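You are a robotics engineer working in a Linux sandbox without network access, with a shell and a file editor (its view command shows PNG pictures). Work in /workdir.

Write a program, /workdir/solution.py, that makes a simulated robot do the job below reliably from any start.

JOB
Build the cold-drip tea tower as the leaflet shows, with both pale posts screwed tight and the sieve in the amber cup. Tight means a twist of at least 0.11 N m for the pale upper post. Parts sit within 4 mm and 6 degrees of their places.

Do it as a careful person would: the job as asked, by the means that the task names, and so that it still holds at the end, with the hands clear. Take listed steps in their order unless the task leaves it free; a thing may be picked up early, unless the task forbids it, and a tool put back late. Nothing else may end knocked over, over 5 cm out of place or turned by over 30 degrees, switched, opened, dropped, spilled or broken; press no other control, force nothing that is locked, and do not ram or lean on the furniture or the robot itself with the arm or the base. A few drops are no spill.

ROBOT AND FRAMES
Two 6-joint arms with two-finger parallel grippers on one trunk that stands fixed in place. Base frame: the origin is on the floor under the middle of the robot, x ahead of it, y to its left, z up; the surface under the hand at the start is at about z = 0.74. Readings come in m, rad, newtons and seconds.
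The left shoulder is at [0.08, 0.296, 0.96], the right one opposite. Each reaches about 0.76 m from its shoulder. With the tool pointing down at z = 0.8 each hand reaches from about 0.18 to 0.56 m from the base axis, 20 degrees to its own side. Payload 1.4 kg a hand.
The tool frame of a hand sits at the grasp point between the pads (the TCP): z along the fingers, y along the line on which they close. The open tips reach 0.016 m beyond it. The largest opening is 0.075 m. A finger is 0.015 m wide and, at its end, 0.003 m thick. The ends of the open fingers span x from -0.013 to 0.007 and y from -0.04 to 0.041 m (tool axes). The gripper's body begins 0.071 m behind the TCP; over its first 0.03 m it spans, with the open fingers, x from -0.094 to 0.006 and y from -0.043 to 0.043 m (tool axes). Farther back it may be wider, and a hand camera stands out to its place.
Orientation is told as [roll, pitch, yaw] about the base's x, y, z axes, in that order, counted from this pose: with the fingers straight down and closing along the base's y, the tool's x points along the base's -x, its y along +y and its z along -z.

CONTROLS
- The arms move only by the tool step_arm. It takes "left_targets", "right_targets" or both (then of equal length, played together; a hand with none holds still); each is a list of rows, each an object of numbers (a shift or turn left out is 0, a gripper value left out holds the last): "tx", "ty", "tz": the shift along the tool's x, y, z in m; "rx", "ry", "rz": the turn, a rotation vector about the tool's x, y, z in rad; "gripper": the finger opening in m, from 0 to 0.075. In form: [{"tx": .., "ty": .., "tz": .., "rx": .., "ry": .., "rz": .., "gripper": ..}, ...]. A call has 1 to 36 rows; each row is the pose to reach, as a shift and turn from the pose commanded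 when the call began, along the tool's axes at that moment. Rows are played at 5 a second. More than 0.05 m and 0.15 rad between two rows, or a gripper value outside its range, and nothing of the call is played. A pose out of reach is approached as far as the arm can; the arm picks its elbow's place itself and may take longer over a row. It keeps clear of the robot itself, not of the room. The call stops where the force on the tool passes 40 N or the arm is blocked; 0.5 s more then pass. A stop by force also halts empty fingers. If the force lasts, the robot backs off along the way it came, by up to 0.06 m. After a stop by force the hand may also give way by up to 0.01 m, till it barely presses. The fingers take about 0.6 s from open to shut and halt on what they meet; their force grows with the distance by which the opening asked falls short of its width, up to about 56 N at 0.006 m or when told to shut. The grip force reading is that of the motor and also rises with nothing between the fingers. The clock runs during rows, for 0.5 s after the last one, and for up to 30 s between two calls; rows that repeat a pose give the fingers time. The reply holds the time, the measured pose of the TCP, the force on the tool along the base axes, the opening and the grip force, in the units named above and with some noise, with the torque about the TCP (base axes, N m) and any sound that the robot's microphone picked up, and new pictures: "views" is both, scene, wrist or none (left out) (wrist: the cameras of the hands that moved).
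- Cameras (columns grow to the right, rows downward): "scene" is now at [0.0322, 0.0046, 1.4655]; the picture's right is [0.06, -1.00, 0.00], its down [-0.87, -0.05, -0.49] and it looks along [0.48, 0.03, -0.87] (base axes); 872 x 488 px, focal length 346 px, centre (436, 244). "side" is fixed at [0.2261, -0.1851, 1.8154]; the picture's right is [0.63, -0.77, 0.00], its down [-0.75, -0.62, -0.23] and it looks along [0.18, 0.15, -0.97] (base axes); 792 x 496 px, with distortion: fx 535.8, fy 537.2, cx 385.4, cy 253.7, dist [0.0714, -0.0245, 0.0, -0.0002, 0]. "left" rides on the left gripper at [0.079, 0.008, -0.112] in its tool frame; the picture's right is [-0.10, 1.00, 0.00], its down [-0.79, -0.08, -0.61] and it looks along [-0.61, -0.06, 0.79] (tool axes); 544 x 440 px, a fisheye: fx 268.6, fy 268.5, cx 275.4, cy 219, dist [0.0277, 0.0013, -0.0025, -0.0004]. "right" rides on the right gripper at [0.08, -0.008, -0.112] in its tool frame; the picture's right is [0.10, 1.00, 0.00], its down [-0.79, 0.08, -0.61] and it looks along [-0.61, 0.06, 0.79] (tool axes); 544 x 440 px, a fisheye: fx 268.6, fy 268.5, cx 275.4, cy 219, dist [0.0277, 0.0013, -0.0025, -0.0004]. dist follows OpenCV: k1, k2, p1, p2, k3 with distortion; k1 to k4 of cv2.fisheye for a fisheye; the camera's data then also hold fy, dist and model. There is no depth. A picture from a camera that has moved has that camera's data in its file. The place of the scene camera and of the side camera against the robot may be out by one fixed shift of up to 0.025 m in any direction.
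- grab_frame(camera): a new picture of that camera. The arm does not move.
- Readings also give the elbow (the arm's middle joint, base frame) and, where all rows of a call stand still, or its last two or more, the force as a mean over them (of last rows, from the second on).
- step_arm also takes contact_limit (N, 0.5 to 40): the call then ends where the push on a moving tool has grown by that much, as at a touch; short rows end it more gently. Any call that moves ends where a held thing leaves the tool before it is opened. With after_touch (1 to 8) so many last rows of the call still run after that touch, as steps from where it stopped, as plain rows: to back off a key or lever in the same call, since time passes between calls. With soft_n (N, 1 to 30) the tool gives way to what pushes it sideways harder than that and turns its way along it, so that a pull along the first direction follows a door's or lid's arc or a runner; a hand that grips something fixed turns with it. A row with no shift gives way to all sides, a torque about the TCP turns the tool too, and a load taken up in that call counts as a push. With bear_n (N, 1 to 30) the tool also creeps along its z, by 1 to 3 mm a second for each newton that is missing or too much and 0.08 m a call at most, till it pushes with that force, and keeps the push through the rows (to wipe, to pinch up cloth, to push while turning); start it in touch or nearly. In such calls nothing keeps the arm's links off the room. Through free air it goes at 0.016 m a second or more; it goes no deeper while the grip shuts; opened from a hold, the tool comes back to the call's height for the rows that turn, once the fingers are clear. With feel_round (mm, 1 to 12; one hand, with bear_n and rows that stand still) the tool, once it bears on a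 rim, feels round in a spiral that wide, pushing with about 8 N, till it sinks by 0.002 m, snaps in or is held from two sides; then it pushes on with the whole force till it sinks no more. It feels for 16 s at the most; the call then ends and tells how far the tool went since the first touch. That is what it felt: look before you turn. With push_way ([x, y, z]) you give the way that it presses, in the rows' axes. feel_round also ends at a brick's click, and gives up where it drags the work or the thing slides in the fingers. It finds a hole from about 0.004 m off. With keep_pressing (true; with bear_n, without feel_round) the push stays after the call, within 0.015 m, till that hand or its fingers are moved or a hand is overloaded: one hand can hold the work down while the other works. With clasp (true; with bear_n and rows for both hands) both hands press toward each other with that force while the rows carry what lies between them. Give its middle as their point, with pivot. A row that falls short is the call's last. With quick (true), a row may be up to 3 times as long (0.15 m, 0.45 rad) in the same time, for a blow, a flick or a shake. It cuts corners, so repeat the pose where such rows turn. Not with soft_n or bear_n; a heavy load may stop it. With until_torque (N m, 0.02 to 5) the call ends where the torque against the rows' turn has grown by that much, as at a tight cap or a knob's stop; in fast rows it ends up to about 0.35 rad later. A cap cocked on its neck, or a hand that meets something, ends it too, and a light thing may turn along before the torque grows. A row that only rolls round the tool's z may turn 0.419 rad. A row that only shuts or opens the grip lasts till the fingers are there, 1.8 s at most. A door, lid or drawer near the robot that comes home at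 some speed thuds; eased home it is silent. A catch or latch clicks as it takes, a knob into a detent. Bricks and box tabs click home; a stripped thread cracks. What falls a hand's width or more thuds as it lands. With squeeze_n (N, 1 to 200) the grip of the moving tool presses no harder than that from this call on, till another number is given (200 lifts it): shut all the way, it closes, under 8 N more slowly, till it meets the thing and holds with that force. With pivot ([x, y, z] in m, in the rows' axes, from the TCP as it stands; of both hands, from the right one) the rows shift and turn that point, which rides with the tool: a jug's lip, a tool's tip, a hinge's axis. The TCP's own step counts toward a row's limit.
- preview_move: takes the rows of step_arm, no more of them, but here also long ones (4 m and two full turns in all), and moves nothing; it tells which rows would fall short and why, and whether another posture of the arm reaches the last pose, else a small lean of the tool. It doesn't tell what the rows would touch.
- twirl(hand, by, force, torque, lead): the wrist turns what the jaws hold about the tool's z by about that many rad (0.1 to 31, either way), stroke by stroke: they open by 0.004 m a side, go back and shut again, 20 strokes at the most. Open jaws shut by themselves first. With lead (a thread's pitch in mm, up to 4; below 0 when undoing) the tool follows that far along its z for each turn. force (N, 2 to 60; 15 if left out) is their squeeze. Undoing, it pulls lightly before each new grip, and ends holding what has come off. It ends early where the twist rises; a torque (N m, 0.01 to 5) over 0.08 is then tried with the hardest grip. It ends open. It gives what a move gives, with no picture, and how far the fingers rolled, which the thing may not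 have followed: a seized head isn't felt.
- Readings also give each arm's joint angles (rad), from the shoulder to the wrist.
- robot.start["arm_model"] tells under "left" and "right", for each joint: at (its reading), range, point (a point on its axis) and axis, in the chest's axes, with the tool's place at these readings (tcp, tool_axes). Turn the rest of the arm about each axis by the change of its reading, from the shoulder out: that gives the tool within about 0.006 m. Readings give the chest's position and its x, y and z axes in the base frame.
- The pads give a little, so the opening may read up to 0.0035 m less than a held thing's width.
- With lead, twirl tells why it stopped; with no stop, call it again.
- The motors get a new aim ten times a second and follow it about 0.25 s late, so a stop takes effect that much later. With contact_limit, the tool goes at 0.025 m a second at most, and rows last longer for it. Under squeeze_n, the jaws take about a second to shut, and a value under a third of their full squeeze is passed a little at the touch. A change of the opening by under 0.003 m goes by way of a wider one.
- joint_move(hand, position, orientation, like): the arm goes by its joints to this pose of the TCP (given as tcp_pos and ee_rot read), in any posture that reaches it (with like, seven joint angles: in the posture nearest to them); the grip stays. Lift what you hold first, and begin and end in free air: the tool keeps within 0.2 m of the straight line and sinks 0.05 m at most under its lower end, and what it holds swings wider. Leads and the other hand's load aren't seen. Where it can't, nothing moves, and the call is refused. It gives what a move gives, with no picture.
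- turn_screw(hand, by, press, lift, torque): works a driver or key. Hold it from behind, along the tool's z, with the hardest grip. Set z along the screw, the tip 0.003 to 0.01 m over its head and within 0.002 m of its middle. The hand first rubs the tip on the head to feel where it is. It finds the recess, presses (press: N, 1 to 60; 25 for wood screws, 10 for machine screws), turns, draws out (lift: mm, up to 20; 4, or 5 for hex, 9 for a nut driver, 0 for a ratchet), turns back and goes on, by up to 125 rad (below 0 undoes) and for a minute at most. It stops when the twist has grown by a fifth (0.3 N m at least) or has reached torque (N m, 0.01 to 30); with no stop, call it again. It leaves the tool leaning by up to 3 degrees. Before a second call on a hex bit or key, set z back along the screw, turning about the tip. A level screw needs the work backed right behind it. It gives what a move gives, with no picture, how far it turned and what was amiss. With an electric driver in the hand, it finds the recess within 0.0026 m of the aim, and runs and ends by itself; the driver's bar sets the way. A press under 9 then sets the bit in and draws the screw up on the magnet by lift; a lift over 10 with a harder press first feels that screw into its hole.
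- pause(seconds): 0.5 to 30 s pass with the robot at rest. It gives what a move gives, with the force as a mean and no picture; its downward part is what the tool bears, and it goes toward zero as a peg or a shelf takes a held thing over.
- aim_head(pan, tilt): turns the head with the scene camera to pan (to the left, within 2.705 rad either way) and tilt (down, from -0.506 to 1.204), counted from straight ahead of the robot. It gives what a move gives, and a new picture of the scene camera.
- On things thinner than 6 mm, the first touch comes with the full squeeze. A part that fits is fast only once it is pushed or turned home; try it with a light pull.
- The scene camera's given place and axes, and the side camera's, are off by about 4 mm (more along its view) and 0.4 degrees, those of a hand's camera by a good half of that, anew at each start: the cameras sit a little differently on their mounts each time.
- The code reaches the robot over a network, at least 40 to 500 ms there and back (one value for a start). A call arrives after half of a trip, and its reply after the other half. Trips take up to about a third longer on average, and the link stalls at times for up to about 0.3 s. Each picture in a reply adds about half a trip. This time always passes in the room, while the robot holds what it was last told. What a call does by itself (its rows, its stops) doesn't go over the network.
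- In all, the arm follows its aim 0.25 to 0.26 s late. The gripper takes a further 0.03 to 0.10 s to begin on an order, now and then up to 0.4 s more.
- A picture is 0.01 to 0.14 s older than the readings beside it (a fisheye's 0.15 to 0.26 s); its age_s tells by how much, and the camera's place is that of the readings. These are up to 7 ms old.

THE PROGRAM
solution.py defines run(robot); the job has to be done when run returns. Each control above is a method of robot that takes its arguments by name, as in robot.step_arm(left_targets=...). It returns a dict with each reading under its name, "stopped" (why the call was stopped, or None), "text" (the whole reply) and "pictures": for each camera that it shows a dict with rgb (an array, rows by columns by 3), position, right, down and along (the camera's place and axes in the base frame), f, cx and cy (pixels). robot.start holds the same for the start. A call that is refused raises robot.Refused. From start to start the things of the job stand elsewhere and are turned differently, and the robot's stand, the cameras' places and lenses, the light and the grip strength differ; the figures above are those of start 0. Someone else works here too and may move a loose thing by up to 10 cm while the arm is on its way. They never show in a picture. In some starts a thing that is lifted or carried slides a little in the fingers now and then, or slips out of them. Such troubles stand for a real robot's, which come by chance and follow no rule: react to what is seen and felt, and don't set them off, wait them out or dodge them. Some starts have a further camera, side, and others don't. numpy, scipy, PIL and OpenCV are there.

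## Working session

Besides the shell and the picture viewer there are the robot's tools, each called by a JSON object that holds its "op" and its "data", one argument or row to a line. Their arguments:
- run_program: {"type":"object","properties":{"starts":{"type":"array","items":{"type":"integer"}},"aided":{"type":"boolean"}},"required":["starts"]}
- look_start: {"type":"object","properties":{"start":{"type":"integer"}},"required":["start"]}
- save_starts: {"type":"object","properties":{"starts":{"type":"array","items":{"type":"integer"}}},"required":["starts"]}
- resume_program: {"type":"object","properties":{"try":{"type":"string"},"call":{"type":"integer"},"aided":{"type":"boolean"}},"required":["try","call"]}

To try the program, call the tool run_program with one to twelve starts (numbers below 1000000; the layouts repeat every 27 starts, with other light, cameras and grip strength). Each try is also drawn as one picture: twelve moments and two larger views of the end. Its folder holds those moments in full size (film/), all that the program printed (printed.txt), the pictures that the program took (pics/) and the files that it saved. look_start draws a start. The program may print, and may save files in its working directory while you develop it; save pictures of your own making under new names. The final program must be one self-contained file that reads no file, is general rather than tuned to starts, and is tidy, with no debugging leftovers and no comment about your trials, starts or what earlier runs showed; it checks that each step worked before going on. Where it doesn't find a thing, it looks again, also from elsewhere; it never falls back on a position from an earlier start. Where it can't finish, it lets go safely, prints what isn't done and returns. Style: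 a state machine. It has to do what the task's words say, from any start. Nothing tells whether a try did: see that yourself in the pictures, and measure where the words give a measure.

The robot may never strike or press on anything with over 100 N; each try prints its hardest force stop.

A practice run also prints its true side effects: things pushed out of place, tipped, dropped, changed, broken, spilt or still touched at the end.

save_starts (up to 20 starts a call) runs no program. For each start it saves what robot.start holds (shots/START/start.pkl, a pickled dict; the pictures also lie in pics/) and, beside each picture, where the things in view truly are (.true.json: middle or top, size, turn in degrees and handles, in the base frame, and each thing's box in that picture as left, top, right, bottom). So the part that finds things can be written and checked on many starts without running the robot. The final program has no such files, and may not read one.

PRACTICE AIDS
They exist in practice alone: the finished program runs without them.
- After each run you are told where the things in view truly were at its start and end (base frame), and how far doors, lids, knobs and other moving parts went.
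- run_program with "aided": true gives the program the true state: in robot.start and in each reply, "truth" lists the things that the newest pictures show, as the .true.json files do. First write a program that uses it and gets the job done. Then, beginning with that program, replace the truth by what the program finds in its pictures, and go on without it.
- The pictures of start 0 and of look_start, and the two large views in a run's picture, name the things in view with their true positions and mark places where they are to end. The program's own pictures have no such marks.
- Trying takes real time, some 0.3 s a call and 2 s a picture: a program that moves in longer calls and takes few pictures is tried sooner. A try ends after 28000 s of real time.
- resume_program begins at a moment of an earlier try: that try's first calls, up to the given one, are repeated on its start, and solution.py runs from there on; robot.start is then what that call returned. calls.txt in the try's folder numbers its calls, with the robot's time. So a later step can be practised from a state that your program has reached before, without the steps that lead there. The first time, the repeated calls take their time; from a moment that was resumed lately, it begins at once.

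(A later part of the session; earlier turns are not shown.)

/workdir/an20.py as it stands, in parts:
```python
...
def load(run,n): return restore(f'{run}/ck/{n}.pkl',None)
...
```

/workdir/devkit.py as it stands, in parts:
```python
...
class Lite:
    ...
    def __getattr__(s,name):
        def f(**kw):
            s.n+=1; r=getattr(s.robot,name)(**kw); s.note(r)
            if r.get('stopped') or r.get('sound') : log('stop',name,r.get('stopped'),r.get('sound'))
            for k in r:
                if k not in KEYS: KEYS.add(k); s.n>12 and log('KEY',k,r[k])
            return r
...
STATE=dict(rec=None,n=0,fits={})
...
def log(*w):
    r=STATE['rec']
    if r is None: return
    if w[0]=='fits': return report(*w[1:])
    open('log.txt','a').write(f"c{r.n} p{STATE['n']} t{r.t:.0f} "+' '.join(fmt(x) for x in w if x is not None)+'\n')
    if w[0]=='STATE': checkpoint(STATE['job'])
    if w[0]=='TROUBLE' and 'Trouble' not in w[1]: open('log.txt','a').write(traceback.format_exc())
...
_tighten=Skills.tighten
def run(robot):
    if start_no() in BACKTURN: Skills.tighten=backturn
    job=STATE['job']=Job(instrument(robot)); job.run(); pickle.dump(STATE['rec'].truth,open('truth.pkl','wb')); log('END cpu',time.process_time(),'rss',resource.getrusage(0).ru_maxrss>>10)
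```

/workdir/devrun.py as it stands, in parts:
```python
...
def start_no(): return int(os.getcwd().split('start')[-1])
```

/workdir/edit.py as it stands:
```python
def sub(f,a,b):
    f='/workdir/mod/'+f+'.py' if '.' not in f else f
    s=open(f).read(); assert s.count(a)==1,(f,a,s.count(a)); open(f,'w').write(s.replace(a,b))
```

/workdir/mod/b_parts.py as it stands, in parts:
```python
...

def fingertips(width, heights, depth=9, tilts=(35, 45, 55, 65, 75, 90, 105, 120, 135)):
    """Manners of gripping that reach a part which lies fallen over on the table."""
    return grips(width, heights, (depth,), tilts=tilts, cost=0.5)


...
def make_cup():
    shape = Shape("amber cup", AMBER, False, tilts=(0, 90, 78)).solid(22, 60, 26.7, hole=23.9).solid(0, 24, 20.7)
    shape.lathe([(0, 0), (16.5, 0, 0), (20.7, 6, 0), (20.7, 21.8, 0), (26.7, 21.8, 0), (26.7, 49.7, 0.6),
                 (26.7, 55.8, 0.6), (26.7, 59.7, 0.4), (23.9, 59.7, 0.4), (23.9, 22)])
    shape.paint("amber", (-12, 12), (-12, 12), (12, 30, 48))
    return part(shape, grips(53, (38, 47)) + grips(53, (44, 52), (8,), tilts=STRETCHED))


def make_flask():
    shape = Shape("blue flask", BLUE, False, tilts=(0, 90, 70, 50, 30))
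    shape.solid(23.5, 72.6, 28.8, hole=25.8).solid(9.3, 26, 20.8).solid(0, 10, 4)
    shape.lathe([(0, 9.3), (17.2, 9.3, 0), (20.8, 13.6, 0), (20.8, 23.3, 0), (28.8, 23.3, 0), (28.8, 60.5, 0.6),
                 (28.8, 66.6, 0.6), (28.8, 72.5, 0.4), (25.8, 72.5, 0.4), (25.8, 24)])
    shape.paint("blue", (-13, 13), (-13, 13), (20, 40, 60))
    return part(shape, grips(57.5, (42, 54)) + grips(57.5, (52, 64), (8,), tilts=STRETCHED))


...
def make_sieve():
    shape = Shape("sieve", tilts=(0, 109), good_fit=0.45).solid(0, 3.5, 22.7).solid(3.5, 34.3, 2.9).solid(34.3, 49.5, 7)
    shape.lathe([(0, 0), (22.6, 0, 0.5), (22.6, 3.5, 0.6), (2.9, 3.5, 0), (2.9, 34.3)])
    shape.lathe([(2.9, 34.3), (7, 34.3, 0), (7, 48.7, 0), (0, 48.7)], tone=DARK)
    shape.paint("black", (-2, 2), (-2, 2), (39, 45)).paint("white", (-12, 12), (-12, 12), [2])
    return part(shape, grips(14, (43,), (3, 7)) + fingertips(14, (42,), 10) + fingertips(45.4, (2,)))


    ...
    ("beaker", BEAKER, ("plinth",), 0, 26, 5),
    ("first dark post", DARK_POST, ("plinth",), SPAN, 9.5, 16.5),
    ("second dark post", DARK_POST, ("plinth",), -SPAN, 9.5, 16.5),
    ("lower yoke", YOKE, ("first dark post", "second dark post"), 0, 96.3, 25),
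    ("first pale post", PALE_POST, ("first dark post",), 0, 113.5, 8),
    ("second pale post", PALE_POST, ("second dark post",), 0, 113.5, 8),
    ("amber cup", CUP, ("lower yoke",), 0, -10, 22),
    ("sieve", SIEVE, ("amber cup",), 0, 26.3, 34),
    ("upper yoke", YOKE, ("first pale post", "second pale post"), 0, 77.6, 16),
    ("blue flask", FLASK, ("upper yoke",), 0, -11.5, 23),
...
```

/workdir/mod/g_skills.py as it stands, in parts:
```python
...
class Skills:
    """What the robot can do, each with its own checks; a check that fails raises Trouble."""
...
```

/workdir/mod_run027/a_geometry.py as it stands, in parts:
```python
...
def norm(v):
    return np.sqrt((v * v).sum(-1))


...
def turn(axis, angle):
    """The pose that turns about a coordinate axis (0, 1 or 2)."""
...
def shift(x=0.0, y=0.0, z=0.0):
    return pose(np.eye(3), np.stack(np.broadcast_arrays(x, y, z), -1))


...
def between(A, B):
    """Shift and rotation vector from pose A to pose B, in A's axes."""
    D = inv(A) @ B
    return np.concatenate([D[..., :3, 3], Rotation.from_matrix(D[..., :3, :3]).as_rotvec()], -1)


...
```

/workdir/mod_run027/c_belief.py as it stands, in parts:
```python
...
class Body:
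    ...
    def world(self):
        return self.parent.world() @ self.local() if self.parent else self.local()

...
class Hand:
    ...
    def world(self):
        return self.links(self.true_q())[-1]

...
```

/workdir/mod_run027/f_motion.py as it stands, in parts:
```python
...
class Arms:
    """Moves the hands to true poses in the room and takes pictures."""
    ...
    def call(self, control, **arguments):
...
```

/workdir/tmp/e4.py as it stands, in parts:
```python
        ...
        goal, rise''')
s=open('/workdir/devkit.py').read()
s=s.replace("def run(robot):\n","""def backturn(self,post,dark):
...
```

View /workdir/tmp/m.png

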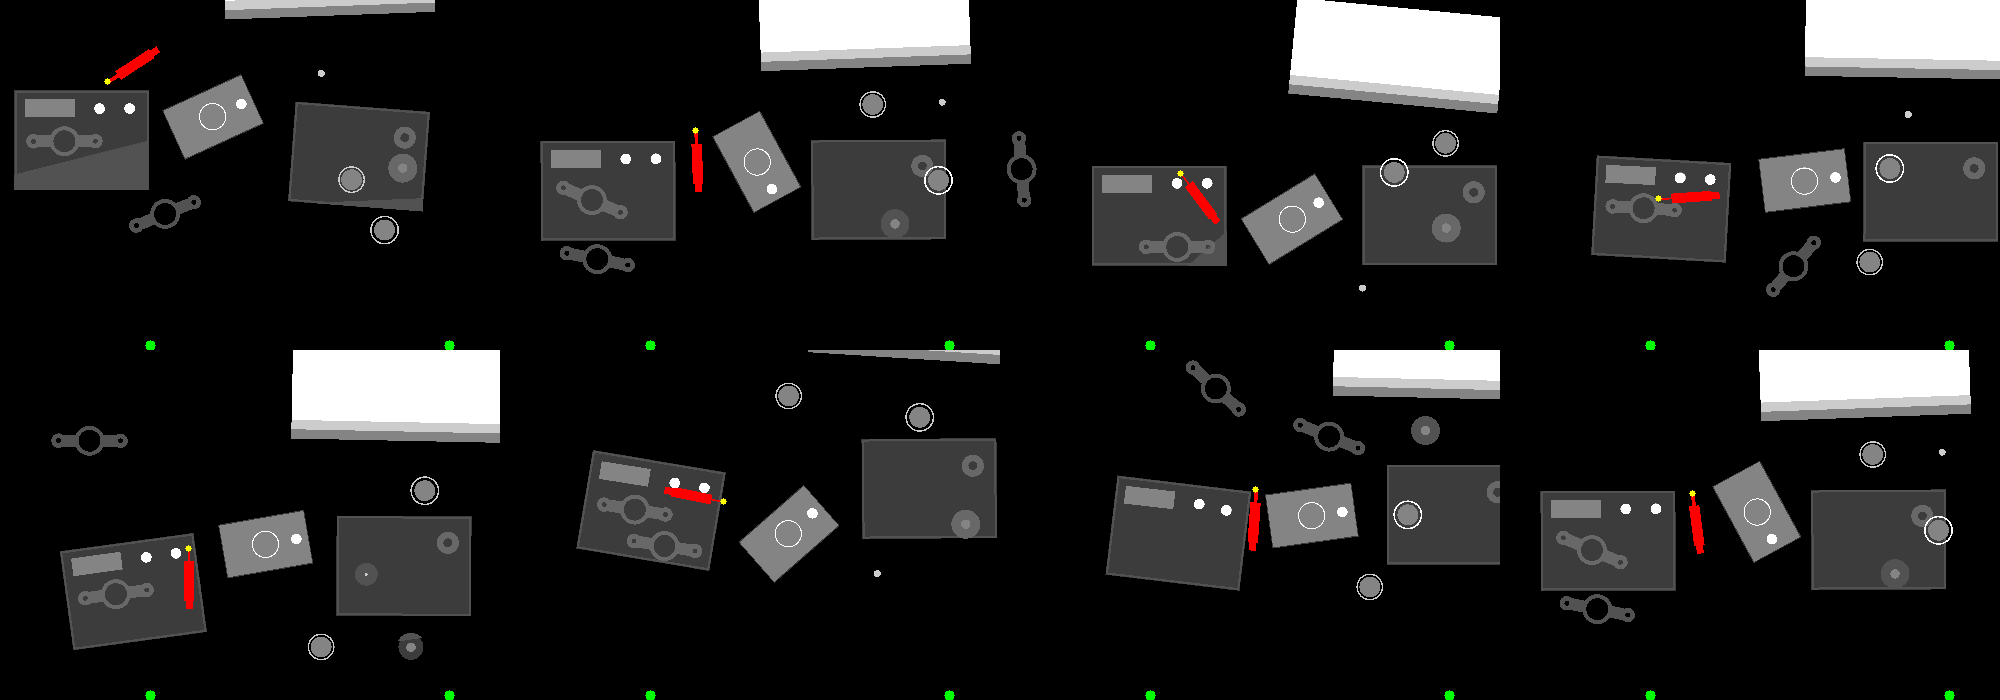

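```bash
cd /workdir; python3 - <<'EOF'
from edit import sub
sub('b_parts','def fingertips(width, heights, depth=9,','def fingertips(width, heights, depth=10.5,')
sub('b_parts','fingertips(14, (42,), 10)','fingertips(14, (42,))')
s=open('devkit.py').read()
s=s.replace("def run(robot):\n    if start_no() in BACKTURN: Skills.tighten=backturn\n","""_play,_place=Arms.play,Skills.place
INJ=dict(done=set(),rng=None)
def dropping_play(self,hand,commands,gap=None,**o):
    job=STATE['job']; name=job.todo and job.todo[0].name
    if hand.held and name in INJ['drop'] and name not in INJ['done'] and len(commands)>9 and not o and sys._getframe(2).f_code.co_name=='try_travel':
        C=np.array(commands); ok=np.flatnonzero((norm((C[:,:3,3]-job.built['plinth'].world()[:3,3])[:,:2])>.13)&(np.arange(len(C))>3)&(np.arange(len(C))<len(C)-3))
        INJ['done'].add(name)
        if len(ok):
            k=INJ['rng'].choice(ok); g=min(hand.gap+.006,.075)
            if k>33: _play(self,hand,list(C[:k-20])); C=C[k-20:]; k=20
            rows=[dict(zip(ROW_KEYS,map(float,r))) for r in between(hand.command,C[:k+3])]
            for r in rows[k-1:]: r['gripper']=g
            self.call('step_arm',**{hand.side+'_targets':rows}); hand.command=C[k+2]; log('INJECT drop',name,C[k,:3,3])
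            return _play(self,hand,[hand.command],0)
    return _play(self,hand,commands,gap,**o)
def shifting_place(self,hand,step):
    if step.name in INJ['plinth'] and ('p',step.name) not in INJ['done']:
        INJ['done'].add(('p',step.name)); p=self.built['plinth']; a=INJ['rng'].uniform(0,6.28); d=INJ['rng'].uniform(.01,.08)
        p.base=shift(d*np.cos(a),d*np.sin(a))@p.base@turn(2,INJ['rng'].normal(0,.1)); log('INJECT plinth',d)
    return _place(self,hand,step)
def run(robot):
    if 'truth' in robot.start and os.path.exists('/workdir/inject.json'):
        INJ.update(json.load(open('/workdir/inject.json')),rng=np.random.default_rng(start_no())); Arms.play=dropping_play; Skills.place=shifting_place
        if INJ['noscrew']: Skills.tighten=lambda *a:0
    if start_no() in BACKTURN: Skills.tighten=backturn
""").replace("if r.get('stopped') or r.get('sound') : log('stop',name,r.get('stopped'),r.get('sound'))","if r.get('stopped') or r.get('heard') : log('stop',name,r.get('stopped'),r.get('heard'))")
open('devkit.py','w').write(s)
import json
json.dump(dict(drop=["beaker","first dark post","second dark post","lower yoke","first pale post","second pale post","amber cup","sieve","upper yoke","blue flask","lid"],plinth=["beaker"],noscrew=True),open('inject.json','w'))
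EOF
(python3 fake.py 0 1 2 3 4 5 6 7 8 9 10 11 12 13) & (python3 fake.py 14 15 16 17 18 19 20 21 22 23 24 25 26); wait
```

```text
14 left 0 t839 cpu22 l-0.3 l-0.4 l-0.4 l-0.4 l-0.4 l-0.4 l-0.6 r-0.4 l-0.8 r-0.7 r-0.6 ['left 0.504 90 45', 'left 0.854 180 0'] []
0 left 0 t874 cpu22 r-0.4 l-0.4 l-0.5 l-0.7 l-0.4 l-0.5 l-0.6 r-0.6 l-1.9 r-0.5 l-0.6 ['left 0.506 90 60', 'right 0.385 90 75'] []
1 left 0 t872 cpu23 l-0.3 l-0.4 l-0.4 l-0.5 l-0.5 l-0.4 l-1.1 l-1.2 l-0.8 r-0.6 l-0.5 ['left 0.112 90 60', 'left 0.501 90 60'] []
15 left 0 t915 cpu29 r-0.4 l-0.4 l-0.4 l-0.4 l-0.5 l-0.4 r-0.6 r-0.4 l-2.6* l-0.5 l-1.9 r-0.5 ['right 0.489 90 45', 'left 0.501 90 45'] []
2 left 0 t861 cpu24 r-0.4 l-0.4 l-0.4 l-0.4 l-0.4 l-0.4 r-0.7 r-0.6 l-0.5 l-0.4 l-0.4 ['left 0.48 90 45', 'left 0.502 90 45'] []
16 left 0 t819 cpu24 r-0.4 l-0.4 l-0.4 l-0.4 l-0.4 l-0.4 r-0.6 r-0.9 l-0.8 r-0.4 r-0.4 ['right 0.5 90 45', 'left 0.553 180 15'] []
3 left 0 t836 cpu23 r-0.4 l-0.4 l-0.4 l-0.4 l-0.4 l-0.4 r-0.6 r-0.4 l-0.4 r-0.4 l-0.5 ['left 0.503 90 45', 'right 0.7 135 30'] []
17 left 0 t843 cpu24 r-0.4 l-0.4 l-0.4 l-0.4 l-0.4 l-0.4 l-0.6 r-0.4 r-0.5 r-0.4 r-0.5 ['right 0.724 135 60', 'left 0.502 90 60'] []
4 left 0 t818 cpu23 r-0.3 l-0.4 l-0.4 l-0.4 l-0.4 l-0.4 r-0.6 r-0.4 l-0.9 r-0.4 r-0.5 ['left 0.492 90 45', 'left 0.484 180 15'] []
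18 left 0 t846 cpu19 r-0.4 l-0.4 l-0.4 l-0.4 l-0.4 l-0.4 l-0.7 r-0.4 l-0.7 r-0.4 r-0.6 ['left 0.449 90 45', 'right 0.0864 90 30'] []
5 left 0 t831 cpu22 r-0.4 l-0.4 l-0.4 l-0.4 l-0.4 l-0.4 r-0.6 r-0.4 l-0.5 l-0.4 r-0.4 ['right 0.494 90 60', 'left 0.603 180 15'] []
19 left 0 t879 cpu21 l-0.3 l-0.4 l-0.4 l-0.5 l-0.4 l-0.4 l-0.6 l-1.6 l-0.6 l-0.4 l-0.7 ['left 0.341 90 45', 'left 0.507 90 60'] []
6 left 0 t853 cpu23 l-0.3 l-0.4 l-0.4 l-0.4 l-0.4 l-0.4 l-0.6 l-0.4 l-0.7 r-0.4 r-0.5 ['right 0.492 90 60', 'left 0.505 90 60'] []
20 left 0 t843 cpu21 l-0.4 l-0.4 l-0.5 l-0.6 l-0.5 l-0.6 r-0.6 r-0.6 l-1.9 r-0.5 r-0.7 ['left 0.47 90 60', 'right 0.161 90 60'] []
7 left 0 t816 cpu22 l-0.4 l-0.5 l-0.5 l-0.4 l-0.4 l-0.4 l-1 l-0.4 l-0.6 r-0.9 l-0.7 ['left 0.835 180 0', 'left 0.843 180 0'] []
21 left 0 t879 cpu25 l-0.4 l-0.4 l-0.4 l-0.4 l-0.4 l-0.4 l-1.4 l-0.4 l-0.7 r-0.4 l-1.3 ['left 0.502 90 45', 'right 0.487 90 60'] []
8 left 0 t858 cpu22 l-0.4 l-0.4 l-0.5 l-0.5 l-0.4 l-0.6 r-0.6 r-0.5 l-0.7 r-0.4 l-0.7 ['left 0.5 90 60', 'right 0.276 90 60'] []
22 left 0 t903 cpu21 r-0.6 l-0.4 l-0.4 l-0.4 l-0.4 l-0.4 r-0.6 r-0.4 l-0.6 r-0.4 r-0.6 ['right 0.499 90 45', 'left -0.212 45 60'] []
9 left 0 t843 cpu21 r-0.3 l-0.4 l-0.4 l-0.5 l-0.4 l-0.4 l-0.6 r-0.6 l-0.7 r-0.4 r-0.4 ['left 0.504 90 60', 'left 0.505 90 60'] []
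23 left 0 t835 cpu21 r-0.3 l-0.4 l-0.4 l-0.4 l-0.4 l-0.4 l-2.0 r-0.4 l-0.5 r-0.5 r-0.4 ['right 0.515 135 60', 'left 0.504 90 45'] []
10 left 0 t870 cpu24 r-0.4 l-0.4 l-0.5 l-0.5 l-0.4 l-0.8 r-0.6 r-0.4 l-1.2 r-1.0 r-0.7 ['left 0.5 90 60', 'right 0.478 90 60'] []
24 left 0 t869 cpu23 l-0.3 l-0.4 l-0.4 l-0.4 l-0.4 l-0.4 r-0.6 r-0.4 l-0.7 r-0.8 l-0.5 ['left 0.476 90 45', 'left 0.504 90 45'] []
11 left 0 t827 cpu21 r-0.4 l-0.4 l-0.4 r-0.9 l-0.5 l-0.4 l-0.6 r-0.4 l-2.3 r-0.4 r-0.6 ['right 0.75 135 60', 'left 0.502 90 60'] []
25 left 0 t889 cpu24 l-0.3 l-0.4 l-0.4 l-0.4 l-0.4 l-0.4 r-0.7 l-0.4 l-0.6 l-0.4 l-0.4 ['left 0.468 90 45', 'left 0.505 90 45'] []
12 left 0 t903 cpu23 r-0.4 l-0.4 l-0.4 l-0.4 l-0.4 l-0.4 l-1.1 r-0.8 l-1.0 r-0.4 l-0.4 ['left 0.501 90 45', 'left -0.183 45 60'] []
26 left 0 t801 cpu24 r-0.7 l-0.4 l-0.4 l-0.4 l-0.4 l-0.4 r-0.6 r-0.4 l-1.0 r-0.4 r-0.4 ['left 0.849 180 0', 'left 0.62 180 15'] []
13 left 0 t886 cpu20 l-0.4 l-0.4 l-0.4 l-0.4 l-0.4 l-0.4 l-0.7 l-0.5 l-0.6 l-0.4 l-0.4 ['left 0.476 90 45', 'left 0.503 90 45'] []
```

{"op": "run_program", "data": {
  "starts": [500,503,506,509,512,515],
  "aided": true
}}

```text
start 500: the program ran to its end; ended at 6897 s after 3296 calls; force stops 0; side effects: tower low on the floor; tower low on the floor; tower yoke on the floor; tower high was dropped, not set down; picture: runs/028_start500/film.png
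truly, at the start (base frame, m): tower plinth middle [0.347, 0.115, 0.755], turned 2.0 degrees; dark lower post middle [0.466, 0.449, 0.811], turned -100.0 degrees; dark lower post middle [0.455, 0.39, 0.811], turned -100.0 degrees; wooden yoke middle [0.657, 0.198, 0.746], turned -104.0 degrees; wooden yoke middle [0.391, 0.401, 0.754], turned -100.0 degrees; glass beaker middle [0.287, -0.02, 0.769], turned 41.0 degrees; amber brewing cup middle [0.568, 0.022, 0.77], turned 44.0 degrees; steel sieve middle [0.485, -0.371, 0.765], turned -151.0 degrees; blue water flask middle [0.401, -0.42, 0.769], turned 1.0 degrees; wooden flask lid middle [0.542, -0.116, 0.756], turned 102.0 degrees; pale upper post middle [0.443, 0.321, 0.795], turned 80.0 degrees; pale upper post middle [0.433, 0.262, 0.795], turned 80.0 degrees; post board middle [0.385, 0.367, 0.753], turned -100.0 degrees; glassware board middle [0.416, -0.208, 0.75], turned -90.0 degrees
truly, at the end (base frame, m): tower plinth middle [0.347, 0.115, 0.755], turned 2.0 degrees; dark lower post middle [0.145, 0.464, 0.011], turned -170.0 degrees; dark lower post middle [0.254, 0.461, 0.011], turned 149.0 degrees; wooden yoke middle [0.657, 0.198, 0.746], turned -104.0 degrees; wooden yoke middle [-0.3, 0.355, 0.03], turned -120.0 degrees; glass beaker middle [0.349, 0.115, 0.795], turned 128.0 degrees; amber brewing cup middle [0.568, 0.022, 0.77], turned 44.0 degrees; steel sieve middle [0.485, -0.371, 0.765], turned -151.0 degrees; blue water flask middle [0.401, -0.42, 0.769], turned 1.0 degrees; wooden flask lid middle [0.543, -0.116, 0.756], turned 103.0 degrees; pale upper post middle [0.379, 0.151, 0.777], turned 43.0 degrees; pale upper post middle [0.523, 0.124, 0.751], turned -158.0 degrees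; post board middle [0.385, 0.367, 0.753], turned -100.0 degrees; glassware board middle [0.416, -0.208, 0.75], turned -90.0 degrees
trouble: not where it was: beaker
trouble: not where it was: plinth
trouble: not where it was: plinth
trouble: the beaker slipped
done: beaker
trouble: the dark post slipped
trouble: not where it was: pale post
trouble: not where it was: pale post
trouble: not where it was: pale post
trouble: not where it was: pale post
done: first dark post
trouble: the dark post slipped
trouble: no grasp brings the second dark post to its place
done: second dark post
trouble: the yoke slipped
trouble: the yoke does not show where it was put
trouble: not where it was: yoke
done: lower yoke
trouble: the pale post slipped
trouble: not where it was: pale post
trouble: no grasp brings the first pale post to its place
trouble: no grasp brings the first pale post to its place
trouble: not where it was: pale post
trouble: the pale post does not show
trouble: the pale post does not go in
trouble: the pale post does not go in
trouble: the pale post does not go in
trouble: the pale post does not go in
trouble: not where it was: pale post
trouble: the pale post has slid in the fingers
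trouble: the pale post does not show where it was put
not done: first pale post, second pale post, amber cup, sieve, upper yoke, blue flask, lid (the pale post does not show where it was put)
trouble: the pale post does not show where it was put

start 503: the program ran to its end; ended at 556 s after 257 calls; force stops 0; side effects: none; picture: runs/028_start503/film.png
truly, at the start (base frame, m): tower plinth middle [0.438, -0.006, 0.755], turned -83.0 degrees; dark lower post middle [0.45, 0.373, 0.811], turned -93.0 degrees; dark lower post middle [0.447, 0.313, 0.811], turned -93.0 degrees; wooden yoke middle [0.267, 0.017, 0.746], turned 139.0 degrees; wooden yoke middle [0.382, 0.317, 0.754], turned -93.0 degrees; glass beaker middle [0.583, -0.057, 0.769], turned 52.0 degrees; amber brewing cup middle [0.275, -0.136, 0.77], turned -54.0 degrees; steel sieve middle [0.571, -0.212, 0.765], turned 54.0 degrees; blue water flask middle [0.463, -0.176, 0.784], turned 137.0 degrees; wooden flask lid middle [0.472, -0.431, 0.754], turned 150.0 degrees; pale upper post middle [0.443, 0.243, 0.795], turned 87.0 degrees; pale upper post middle [0.44, 0.183, 0.795], turned 87.0 degrees; glassware board middle [0.416, -0.258, 0.75], turned -90.0 degrees; post board middle [0.38, 0.282, 0.753], turned -93.0 degrees
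truly, at the end (base frame, m): tower plinth middle [0.438, -0.006, 0.755], turned -83.0 degrees; dark lower post middle [0.544, -0.085, 0.751], turned -77.0 degrees; dark lower post middle [0.43, 0.056, 0.81], turned -83.0 degrees; wooden yoke middle [0.267, 0.017, 0.746], turned 139.0 degrees; wooden yoke middle [0.382, 0.317, 0.754], turned -93.0 degrees; glass beaker middle [0.439, -0.006, 0.795], turned 108.0 degrees; amber brewing cup middle [0.275, -0.136, 0.77], turned -54.0 degrees; steel sieve middle [0.584, -0.218, 0.765], turned 53.0 degrees; blue water flask middle [0.558, -0.122, 0.769], turned -109.0 degrees; wooden flask lid middle [0.472, -0.431, 0.754], turned 150.0 degrees; pale upper post middle [0.444, 0.244, 0.795], turned 87.0 degrees; pale upper post middle [0.44, 0.184, 0.795], turned 87.0 degrees; post board middle [0.38, 0.282, 0.753], turned -93.0 degrees; glassware board middle [0.416, -0.258, 0.75], turned -90.0 degrees
done: beaker
trouble: the dark post slipped
done: first dark post
trouble: no grasp brings the second dark post to its place
trouble: no grasp brings the second dark post to its place
trouble: the dark post slipped
trouble: not where it was: blue flask
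trouble: no grasp brings the second dark post to its place
trouble: no grasp brings the second dark post to its place
trouble: no grasp brings the second dark post to its place
trouble: no grasp brings the second dark post to its place
trouble: no grasp brings the second dark post to its place
trouble: no grasp brings the second dark post to its place
trouble: no grasp brings the second dark post to its place
trouble: no grasp brings the second dark post to its place
trouble: no grasp brings the second dark post to its place
not done: second dark post, lower yoke, first pale post, second pale post, amber cup, sieve, upper yoke, blue flask, lid (no grasp brings the second dark post to its place)
trouble: no grasp brings the second dark post to its place

start 506: the program ran to its end; ended at 576 s after 270 calls; force stops 0; side effects: none; picture: runs/028_start506/film.png
truly, at the start (base frame, m): tower plinth middle [0.578, 0.009, 0.755], turned 79.0 degrees; dark lower post middle [0.56, 0.369, 0.811], turned -86.0 degrees; dark lower post middle [0.564, 0.309, 0.811], turned -86.0 degrees; wooden yoke middle [0.441, 0.336, 0.756], turned -165.0 degrees; wooden yoke middle [0.503, 0.455, 0.746], turned 0.0 degrees; glass beaker middle [0.383, 0.022, 0.769], turned -158.0 degrees; amber brewing cup middle [0.468, -0.269, 0.778], turned 101.0 degrees; steel sieve middle [0.657, -0.198, 0.765], turned 55.0 degrees; blue water flask middle [0.55, -0.165, 0.784], turned 101.0 degrees; wooden flask lid middle [0.453, -0.347, 0.762], turned -174.0 degrees; pale upper post middle [0.569, 0.239, 0.795], turned 94.0 degrees; pale upper post middle [0.573, 0.179, 0.795], turned 94.0 degrees; glassware board middle [0.501, -0.249, 0.75], turned -96.0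 degrees; post board middle [0.501, 0.27, 0.753], turned -86.0 degrees
truly, at the end (base frame, m): tower plinth middle [0.578, 0.009, 0.755], turned 79.0 degrees; dark lower post middle [0.732, 0.387, 0.751], turned -78.0 degrees; dark lower post middle [0.566, -0.052, 0.81], turned -101.0 degrees; wooden yoke middle [0.441, 0.336, 0.756], turned -165.0 degrees; wooden yoke middle [0.503, 0.455, 0.746], turned 0.0 degrees; glass beaker middle [0.578, 0.009, 0.795], turned -174.0 degrees; amber brewing cup middle [0.468, -0.269, 0.778], turned 101.0 degrees; steel sieve middle [0.657, -0.198, 0.765], turned 55.0 degrees; blue water flask middle [0.55, -0.165, 0.784], turned 101.0 degrees; wooden flask lid middle [0.453, -0.347, 0.762], turned -174.0 degrees; pale upper post middle [0.569, 0.239, 0.795], turned 94.0 degrees; pale upper post middle [0.573, 0.179, 0.795], turned 94.0 degrees; post board middle [0.501, 0.27, 0.753], turned -86.0 degrees; glassware board middle [0.501, -0.249, 0.75], turned -96.0 degrees
trouble: the beaker slipped
trouble: not where it was: plinth
done: beaker
trouble: the dark post slipped
done: first dark post
trouble: no grasp brings the second dark post to its place
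trouble: no grasp brings the second dark post to its place
trouble: no grasp brings the second dark post to its place
trouble: no grasp brings the second dark post to its place
trouble: no grasp brings the second dark post to its place
trouble: no grasp brings the second dark post to its place
trouble: no grasp brings the second dark post to its place
trouble: no grasp brings the second dark post to its place
trouble: no grasp brings the second dark post to its place
trouble: no grasp brings the second dark post to its place
trouble: no grasp brings the second dark post to its place
trouble: no grasp brings the second dark post to its place
trouble: no grasp brings the second dark post to its place
not done: second dark post, lower yoke, first pale post, second pale post, amber cup, sieve, upper yoke, blue flask, lid (no grasp brings the second dark post to its place)
trouble: no grasp brings the second dark post to its place

start 509: the program ran to its end; ended at 1785 s after 588 calls; force stops 0; side effects: none; picture: runs/028_start509/film.png
truly, at the start (base frame, m): tower plinth middle [0.431, 0.021, 0.755], turned -49.0 degrees; dark lower post middle [0.556, 0.376, 0.811], turned -100.0 degrees; dark lower post middle [0.546, 0.317, 0.811], turned -100.0 degrees; wooden yoke middle [0.409, 0.27, 0.754], turned -100.0 degrees; wooden yoke middle [0.482, 0.328, 0.754], turned -100.0 degrees; glass beaker middle [0.55, -0.438, 0.769], turned 14.0 degrees; amber brewing cup middle [0.707, 0.02, 0.77], turned -37.0 degrees; steel sieve middle [0.35, -0.154, 0.765], turned 131.0 degrees; blue water flask middle [0.661, -0.24, 0.776], turned 71.0 degrees; wooden flask lid middle [0.447, -0.33, 0.762], turned -163.0 degrees; pale upper post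 middle [0.534, 0.248, 0.795], turned 80.0 degrees; pale upper post middle [0.524, 0.189, 0.795], turned 80.0 degrees; post board middle [0.476, 0.294, 0.753], turned -100.0 degrees; glassware board middle [0.516, -0.258, 0.75], turned -90.0 degrees
truly, at the end (base frame, m): tower plinth middle [0.431, 0.021, 0.755], turned -49.0 degrees; dark lower post middle [0.556, 0.376, 0.811], turned -100.0 degrees; dark lower post middle [0.546, 0.317, 0.811], turned -100.0 degrees; wooden yoke middle [0.409, 0.27, 0.754], turned -100.0 degrees; wooden yoke middle [0.482, 0.328, 0.754], turned -100.0 degrees; glass beaker middle [0.571, 0.132, 0.027], turned 65.0 degrees; amber brewing cup middle [0.707, 0.02, 0.77], turned -37.0 degrees; steel sieve middle [0.35, -0.154, 0.765], turned 131.0 degrees; blue water flask middle [0.661, -0.24, 0.776], turned 71.0 degrees; wooden flask lid middle [0.447, -0.33, 0.762], turned -163.0 degrees; pale upper post middle [0.534, 0.248, 0.795], turned 80.0 degrees; pale upper post middle [0.524, 0.189, 0.795], turned 80.0 degrees; post board middle [0.476, 0.294, 0.753], turned -100.0 degrees; glassware board middle [0.516, -0.258, 0.75], turned -90.0 degrees
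trouble: the beaker slipped
trouble: the tower does not show
trouble: not where it was: plinth
trouble: not where it was: beaker
trouble: not where it was: beaker
trouble: not where it was: beaker
trouble: the beaker does not show
trouble: the beaker does not show
trouble: the beaker does not show
trouble: the beaker does not show
trouble: the beaker does not show
trouble: the beaker does not show
trouble: the beaker does not show
not done: beaker, first dark post, second dark post, lower yoke, first pale post, second pale post, amber cup, sieve, upper yoke, blue flask, lid (the beaker does not show)
trouble: the beaker does not show

start 512: the program ran to its end; ended at 3130 s after 1204 calls; force stops 0; side effects: tower sieve is still touched; picture: runs/028_start512/film.png
truly, at the start (base frame, m): tower plinth middle [0.258, 0.052, 0.755], turned -180.0 degrees; dark lower post middle [0.411, 0.401, 0.811], turned -90.0 degrees; dark lower post middle [0.411, 0.341, 0.811], turned -90.0 degrees; wooden yoke middle [0.283, 0.271, 0.754], turned -90.0 degrees; wooden yoke middle [0.454, 0.103, 0.746], turned 175.0 degrees; glass beaker middle [0.201, -0.055, 0.769], turned -74.0 degrees; amber brewing cup middle [0.539, -0.023, 0.77], turned -89.0 degrees; steel sieve middle [0.506, -0.119, 0.765], turned -108.0 degrees; blue water flask middle [0.395, -0.445, 0.776], turned 155.0 degrees; wooden flask lid middle [0.301, -0.086, 0.754], turned -44.0 degrees; pale upper post middle [0.41, 0.271, 0.795], turned 90.0 degrees; pale upper post middle [0.41, 0.211, 0.795], turned 90.0 degrees; post board middle [0.345, 0.306, 0.753], turned -90.0 degrees; glassware board middle [0.342, -0.281, 0.75], turned -90.0 degrees
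truly, at the end (base frame, m): tower plinth middle [0.258, 0.052, 0.755], turned -180.0 degrees; dark lower post middle [0.196, 0.052, 0.81], turned -90.0 degrees; dark lower post middle [0.32, 0.053, 0.81], turned -180.0 degrees; wooden yoke middle [0.283, 0.271, 0.754], turned -90.0 degrees; wooden yoke middle [0.259, 0.053, 0.852], turned -180.0 degrees; glass beaker middle [0.26, 0.051, 0.795], turned -68.0 degrees; amber brewing cup middle [0.257, 0.053, 0.888], turned 152.0 degrees; steel sieve middle [0.22, -0.446, 0.986], turned -109.0 degrees; blue water flask middle [0.395, -0.445, 0.776], turned 155.0 degrees; wooden flask lid middle [0.301, -0.086, 0.754], turned -44.0 degrees; pale upper post middle [0.32, 0.053, 0.91], turned 119.0 degrees; pale upper post middle [0.196, 0.052, 0.91], turned 74.0 degrees; post board middle [0.346, 0.306, 0.753], turned -90.0 degrees; glassware board middle [0.342, -0.281, 0.75], turned -90.0 degrees
trouble: not where it was: plinth
done: beaker
trouble: the dark post slipped
done: first dark post
trouble: the dark post slipped
done: second dark post
done: lower yoke
trouble: the pale post slipped
done: first pale post
trouble: the pale post slipped
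done: second pale post
trouble: the amber cup slipped
trouble: not where it was: amber cup
trouble: not where it was: amber cup
trouble: the amber cup does not show
trouble: the amber cup does not show
trouble: the amber cup does not show
trouble: the amber cup does not show
trouble: the amber cup does not show
trouble: the amber cup does not show
trouble: the amber cup does not show
trouble: the amber cup does not show where it was put
done: amber cup
trouble: the sieve slipped
trouble: the sieve does not go in
trouble: the sieve has slid in the fingers
trouble: there is no place to put down the sieve
trouble: there is no place to put down the sieve
trouble: there is no place to put down the sieve
trouble: there is no place to put down the sieve
trouble: there is no place to put down the sieve
trouble: there is no place to put down the sieve
trouble: there is no place to put down the sieve
trouble: there is no place to put down the sieve
trouble: there is no place to put down the sieve
trouble: there is no place to put down the sieve
not done: sieve, upper yoke, blue flask, lid (there is no place to put down the sieve)
trouble: there is no place to put down the sieve

start 515: the program ran to its end; ended at 485 s after 213 calls; force stops 0; side effects: tower low on the floor; picture: runs/028_start515/film.png
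truly, at the start (base frame, m): tower plinth middle [0.453, 0.105, 0.755], turned -6.0 degrees; dark lower post middle [0.531, 0.427, 0.811], turned -90.0 degrees; dark lower post middle [0.531, 0.367, 0.811], turned -90.0 degrees; wooden yoke middle [0.318, 0.283, 0.746], turned -67.0 degrees; wooden yoke middle [0.466, 0.367, 0.754], turned -90.0 degrees; glass beaker middle [0.49, -0.038, 0.769], turned 168.0 degrees; amber brewing cup middle [0.627, -0.199, 0.77], turned 14.0 degrees; steel sieve middle [0.656, -0.066, 0.765], turned 5.0 degrees; blue water flask middle [0.311, -0.23, 0.776], turned 30.0 degrees; wooden flask lid middle [0.347, -0.017, 0.754], turned -136.0 degrees; pale upper post middle [0.531, 0.297, 0.795], turned 90.0 degrees; pale upper post middle [0.531, 0.237, 0.795], turned 90.0 degrees; post board middle [0.466, 0.332, 0.753], turned -90.0 degrees; glassware board middle [0.45, -0.227, 0.75], turned -97.0 degrees
truly, at the end (base frame, m): tower plinth middle [0.453, 0.105, 0.755], turned -6.0 degrees; dark lower post middle [0.515, 0.098, 0.81], turned 173.0 degrees; dark lower post middle [-0.148, 0.514, 0.011], turned -153.0 degrees; wooden yoke middle [0.318, 0.283, 0.746], turned -67.0 degrees; wooden yoke middle [0.466, 0.367, 0.754], turned -90.0 degrees; glass beaker middle [0.454, 0.103, 0.795], turned -175.0 degrees; amber brewing cup middle [0.627, -0.199, 0.77], turned 14.0 degrees; steel sieve middle [0.656, -0.066, 0.765], turned 5.0 degrees; blue water flask middle [0.311, -0.23, 0.776], turned 30.0 degrees; wooden flask lid middle [0.347, -0.017, 0.754], turned -136.0 degrees; pale upper post middle [0.531, 0.297, 0.795], turned 90.0 degrees; pale upper post middle [0.531, 0.237, 0.795], turned 90.0 degrees; glassware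 board middle [0.45, -0.227, 0.75], turned -97.0 degrees; tower leaflet middle [0.812, -0.16, 0.873], turned -86.0 degrees; post board middle [0.466, 0.332, 0.753], turned -90.0 degrees
done: beaker
trouble: the dark post slipped
done: first dark post
trouble: no grasp brings the second dark post to its place
trouble: no grasp brings the second dark post to its place
trouble: there is no place to put down the dark post
trouble: there is no place to put down the dark post
trouble: there is no place to put down the dark post
trouble: there is no place to put down the dark post
trouble: there is no place to put down the dark post
trouble: there is no place to put down the dark post
trouble: there is no place to put down the dark post
trouble: there is no place to put down the dark post
trouble: there is no place to put down the dark post
trouble: there is no place to put down the dark post
trouble: there is no place to put down the dark post
not done: second dark post, lower yoke, first pale post, second pale post, amber cup, sieve, upper yoke, blue flask, lid (there is no place to put down the dark post)
trouble: there is no place to put down the dark post
```

```bash
cd /workdir; for s in 503 506 515; do echo "== $s"; grep -E "INJECT|TRUTH|find |plan|TROUBLE|SET_ASIDE|held" runs/028_start$s/log.txt | awk '/INJECT drop/{p=1} p' | cut -c1-130 | uniq -f3 | head -34; done
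```

```text
== 503
c77 p26 t151 INJECT drop first dark post [0.392 0.183 0.962]
c78 p26 t152 TROUBLE Trouble('the dark post slipped')
c84 p26 t157 find dark post 0.7 True ([0.403 0.136 0.755] 93.9)
c86 p30 t171 plan left -0.409 45 0.021 False
c103 p35 t192 held 0.0202 [-1.0 0.1 -0.4 mm -0.4 0.5 -0.7 deg]
c132 p44 t230 plan left -inf 0 0.021 False
c132 p44 t230 TROUBLE Trouble('no grasp brings the second dark post to its place')
c138 p44 t236 find dark post 0.622 True ([0.400 0.136 0.760] 98.1)
c140 p48 t250 plan left -inf 0 0.021 False
c140 p48 t250 TROUBLE Trouble('no grasp brings the second dark post to its place')
c146 p48 t255 find dark post 0.623 True ([0.401 0.136 0.760] 98.1)
c148 p52 t269 plan right -2.42 55 0.021 True
c166 p57 t300 held 0.02 [0.0 -0.1 0.2 mm -0.1 -0.2 -0.1 deg]
c166 p57 t300 STATE SET_ASIDE second dark post
c167 p57 t309 TRUTH dark lower post [0.544 -0.085 0.751] off 191 tilt 90 yaw -77
c167 p57 t309 TRUTH steel sieve [0.584 -0.218 0.765] off 14.3 tilt 0 yaw 53
c167 p57 t309 TRUTH blue water flask [0.558 -0.122 0.769] off 110 tilt 90 yaw -109
c167 p57 t309 INJECT drop second dark post [0.463 -0.198 0.922]
c168 p57 t310 TROUBLE Trouble('the dark post slipped')
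c174 p57 t315 find dark post 0.598 False ([0.422 0.069 0.800] 0.539)
c179 p60 t337 find dark post 0.553 True ([0.546 -0.084 0.750] 89.6)
c181 p64 t359 TROUBLE Trouble('not where it was: blue flask')
c187 p64 t364 find blue flask 0.55 True ([0.560 -0.121 0.768] 89.7)
c189 p68 t387 plan left -inf 0 0.021 False
c189 p68 t387 TROUBLE Trouble('no grasp brings the second dark post to its place')
c195 p68 t393 find dark post 0.633 True ([0.546 -0.084 0.750] 89.5)
c197 p72 t403 plan left -inf 0 0.021 False
c197 p72 t403 TROUBLE Trouble('no grasp brings the second dark post to its place')
c203 p72 t409 find dark post 0.628 True ([0.546 -0.084 0.750] 89.4)
c205 p76 t421 plan left -inf 0 0.021 False
c205 p76 t421 TROUBLE Trouble('no grasp brings the second dark post to its place')
c210 p76 t426 find dark post 0.634 True ([0.545 -0.085 0.750] 89.2)
c212 p80 t438 plan left -inf 0 0.021 False
c212 p80 t438 TROUBLE Trouble('no grasp brings the second dark post to its place')
== 506
c27 p9 t68 INJECT drop beaker [0.426 0.026 0.839]
c28 p9 t71 TROUBLE Trouble('the beaker slipped')
c34 p9 t76 find beaker 0.572 True ([0.405 0.016 0.769] 0.483)
c36 p13 t94 plan left -0.333 45 0.054 False
c41 p15 t101 TROUBLE Trouble('not where it was: plinth')
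c46 p15 t106 find plinth 0.542 False ([0.584 0.005 0.755] 0.0135)
c46 p15 t106 find plinth 0.694 True ([0.584 0.006 0.755] 0.152)
c48 p19 t120 plan right -0.322 52 0.054 False
c66 p24 t150 held 0.0534 [-0.7 -0.1 -0.1 mm 0.4 0.7 -0.4 deg]
c91 p33 t188 plan left -0.546 60 0.021 False
c108 p38 t212 held 0.0203 [-0.4 0.2 0.5 mm 0.8 1.4 -0.4 deg]
c110 p38 t222 TRUTH dark lower post [0.732 0.387 0.751] off 183 tilt 90 yaw -78
c110 p38 t222 INJECT drop first dark post [0.574 0.365 1.000]
c111 p38 t224 TROUBLE Trouble('the dark post slipped')
c117 p38 t228 find dark post 0.491 False ([0.738 0.387 0.747] 91.3)
c122 p41 t248 find dark post 0.634 True ([0.737 0.385 0.750] 90)
c124 p45 t258 plan left -0.519 60 0.021 False
c142 p50 t282 held 0.0202 [-0.8 -0.1 0.8 mm -2.0 1.0 -0.2 deg]
c169 p59 t322 plan left -inf 0 0.021 False
c169 p59 t322 TROUBLE Trouble('no grasp brings the second dark post to its place')
c175 p59 t328 find dark post 0.782 True ([0.569 -0.056 0.809] 0.27)
c177 p63 t340 plan left -inf 0 0.021 False
c177 p63 t340 TROUBLE Trouble('no grasp brings the second dark post to its place')
c183 p63 t346 find dark post 0.521 False ([0.747 0.401 0.747] 90.4)
c188 p66 t369 find dark post 0.727 True ([0.736 0.387 0.749] 90)
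c190 p70 t380 plan left -inf 0 0.021 False
c190 p70 t380 TROUBLE Trouble('no grasp brings the second dark post to its place')
c195 p70 t385 find dark post 0.73 True ([0.736 0.387 0.749] 89.9)
c197 p74 t398 plan left -inf 0 0.021 False
c197 p74 t398 TROUBLE Trouble('no grasp brings the second dark post to its place')
c202 p74 t403 find dark post 0.714 True ([0.736 0.387 0.749] 89.8)
c204 p78 t415 plan left -inf 0 0.021 False
c204 p78 t415 TROUBLE Trouble('no grasp brings the second dark post to its place')
c209 p78 t420 find dark post 0.719 True ([0.736 0.387 0.749] 89.7)
== 515
c78 p26 t162 INJECT drop first dark post [0.503 0.237 0.921]
c79 p26 t164 TROUBLE Trouble('the dark post slipped')
c85 p26 t168 find dark post 0.739 True ([0.560 0.275 0.757] 88.4)
c87 p30 t184 plan left -0.475 45 0.021 False
c104 p35 t207 held 0.0203 [-0.9 -0.0 1.0 mm -0.3 1.4 -0.3 deg]
c133 p44 t249 plan left -inf 0 0.021 False
c133 p44 t249 TROUBLE Trouble('no grasp brings the second dark post to its place')
c139 p44 t255 find dark post 0.45 False False
c145 p47 t282 find dark post 0.744 True ([0.556 0.274 0.760] 87.1)
c147 p51 t292 plan left -inf 0 0.021 False
c147 p51 t292 TROUBLE Trouble('no grasp brings the second dark post to its place')
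c152 p51 t297 find dark post 0.743 True ([0.556 0.273 0.760] 87.1)
c154 p55 t306 plan left -4.16 105 0.021 True
c173 p60 t331 held 0.0202 [-1.1 7.4 4.5 mm 44.0 -0.2 -11.7 deg]
c173 p60 t331 STATE SET_ASIDE second dark post
c173 p60 t331 TROUBLE Trouble('there is no place to put down the dark post')
c177 p61 t345 STATE SET_ASIDE second dark post
c177 p61 t345 TROUBLE Trouble('there is no place to put down the dark post')
c181 p62 t359 STATE SET_ASIDE second dark post
c181 p62 t359 TROUBLE Trouble('there is no place to put down the dark post')
c184 p63 t371 STATE SET_ASIDE second dark post
c184 p63 t371 TROUBLE Trouble('there is no place to put down the dark post')
c187 p64 t382 STATE SET_ASIDE second dark post
c187 p64 t382 TROUBLE Trouble('there is no place to put down the dark post')
c190 p65 t394 STATE SET_ASIDE second dark post
c190 p65 t394 TROUBLE Trouble('there is no place to put down the dark post')
c193 p66 t406 STATE SET_ASIDE second dark post
c193 p66 t406 TROUBLE Trouble('there is no place to put down the dark post')
c196 p67 t416 STATE SET_ASIDE second dark post
c196 p67 t416 TROUBLE Trouble('there is no place to put down the dark post')
c199 p68 t428 STATE SET_ASIDE second dark post
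c199 p68 t428 TROUBLE Trouble('there is no place to put down the dark post')
c202 p69 t439 STATE SET_ASIDE second dark post
c202 p69 t439 TROUBLE Trouble('there is no place to put down the dark post')
```

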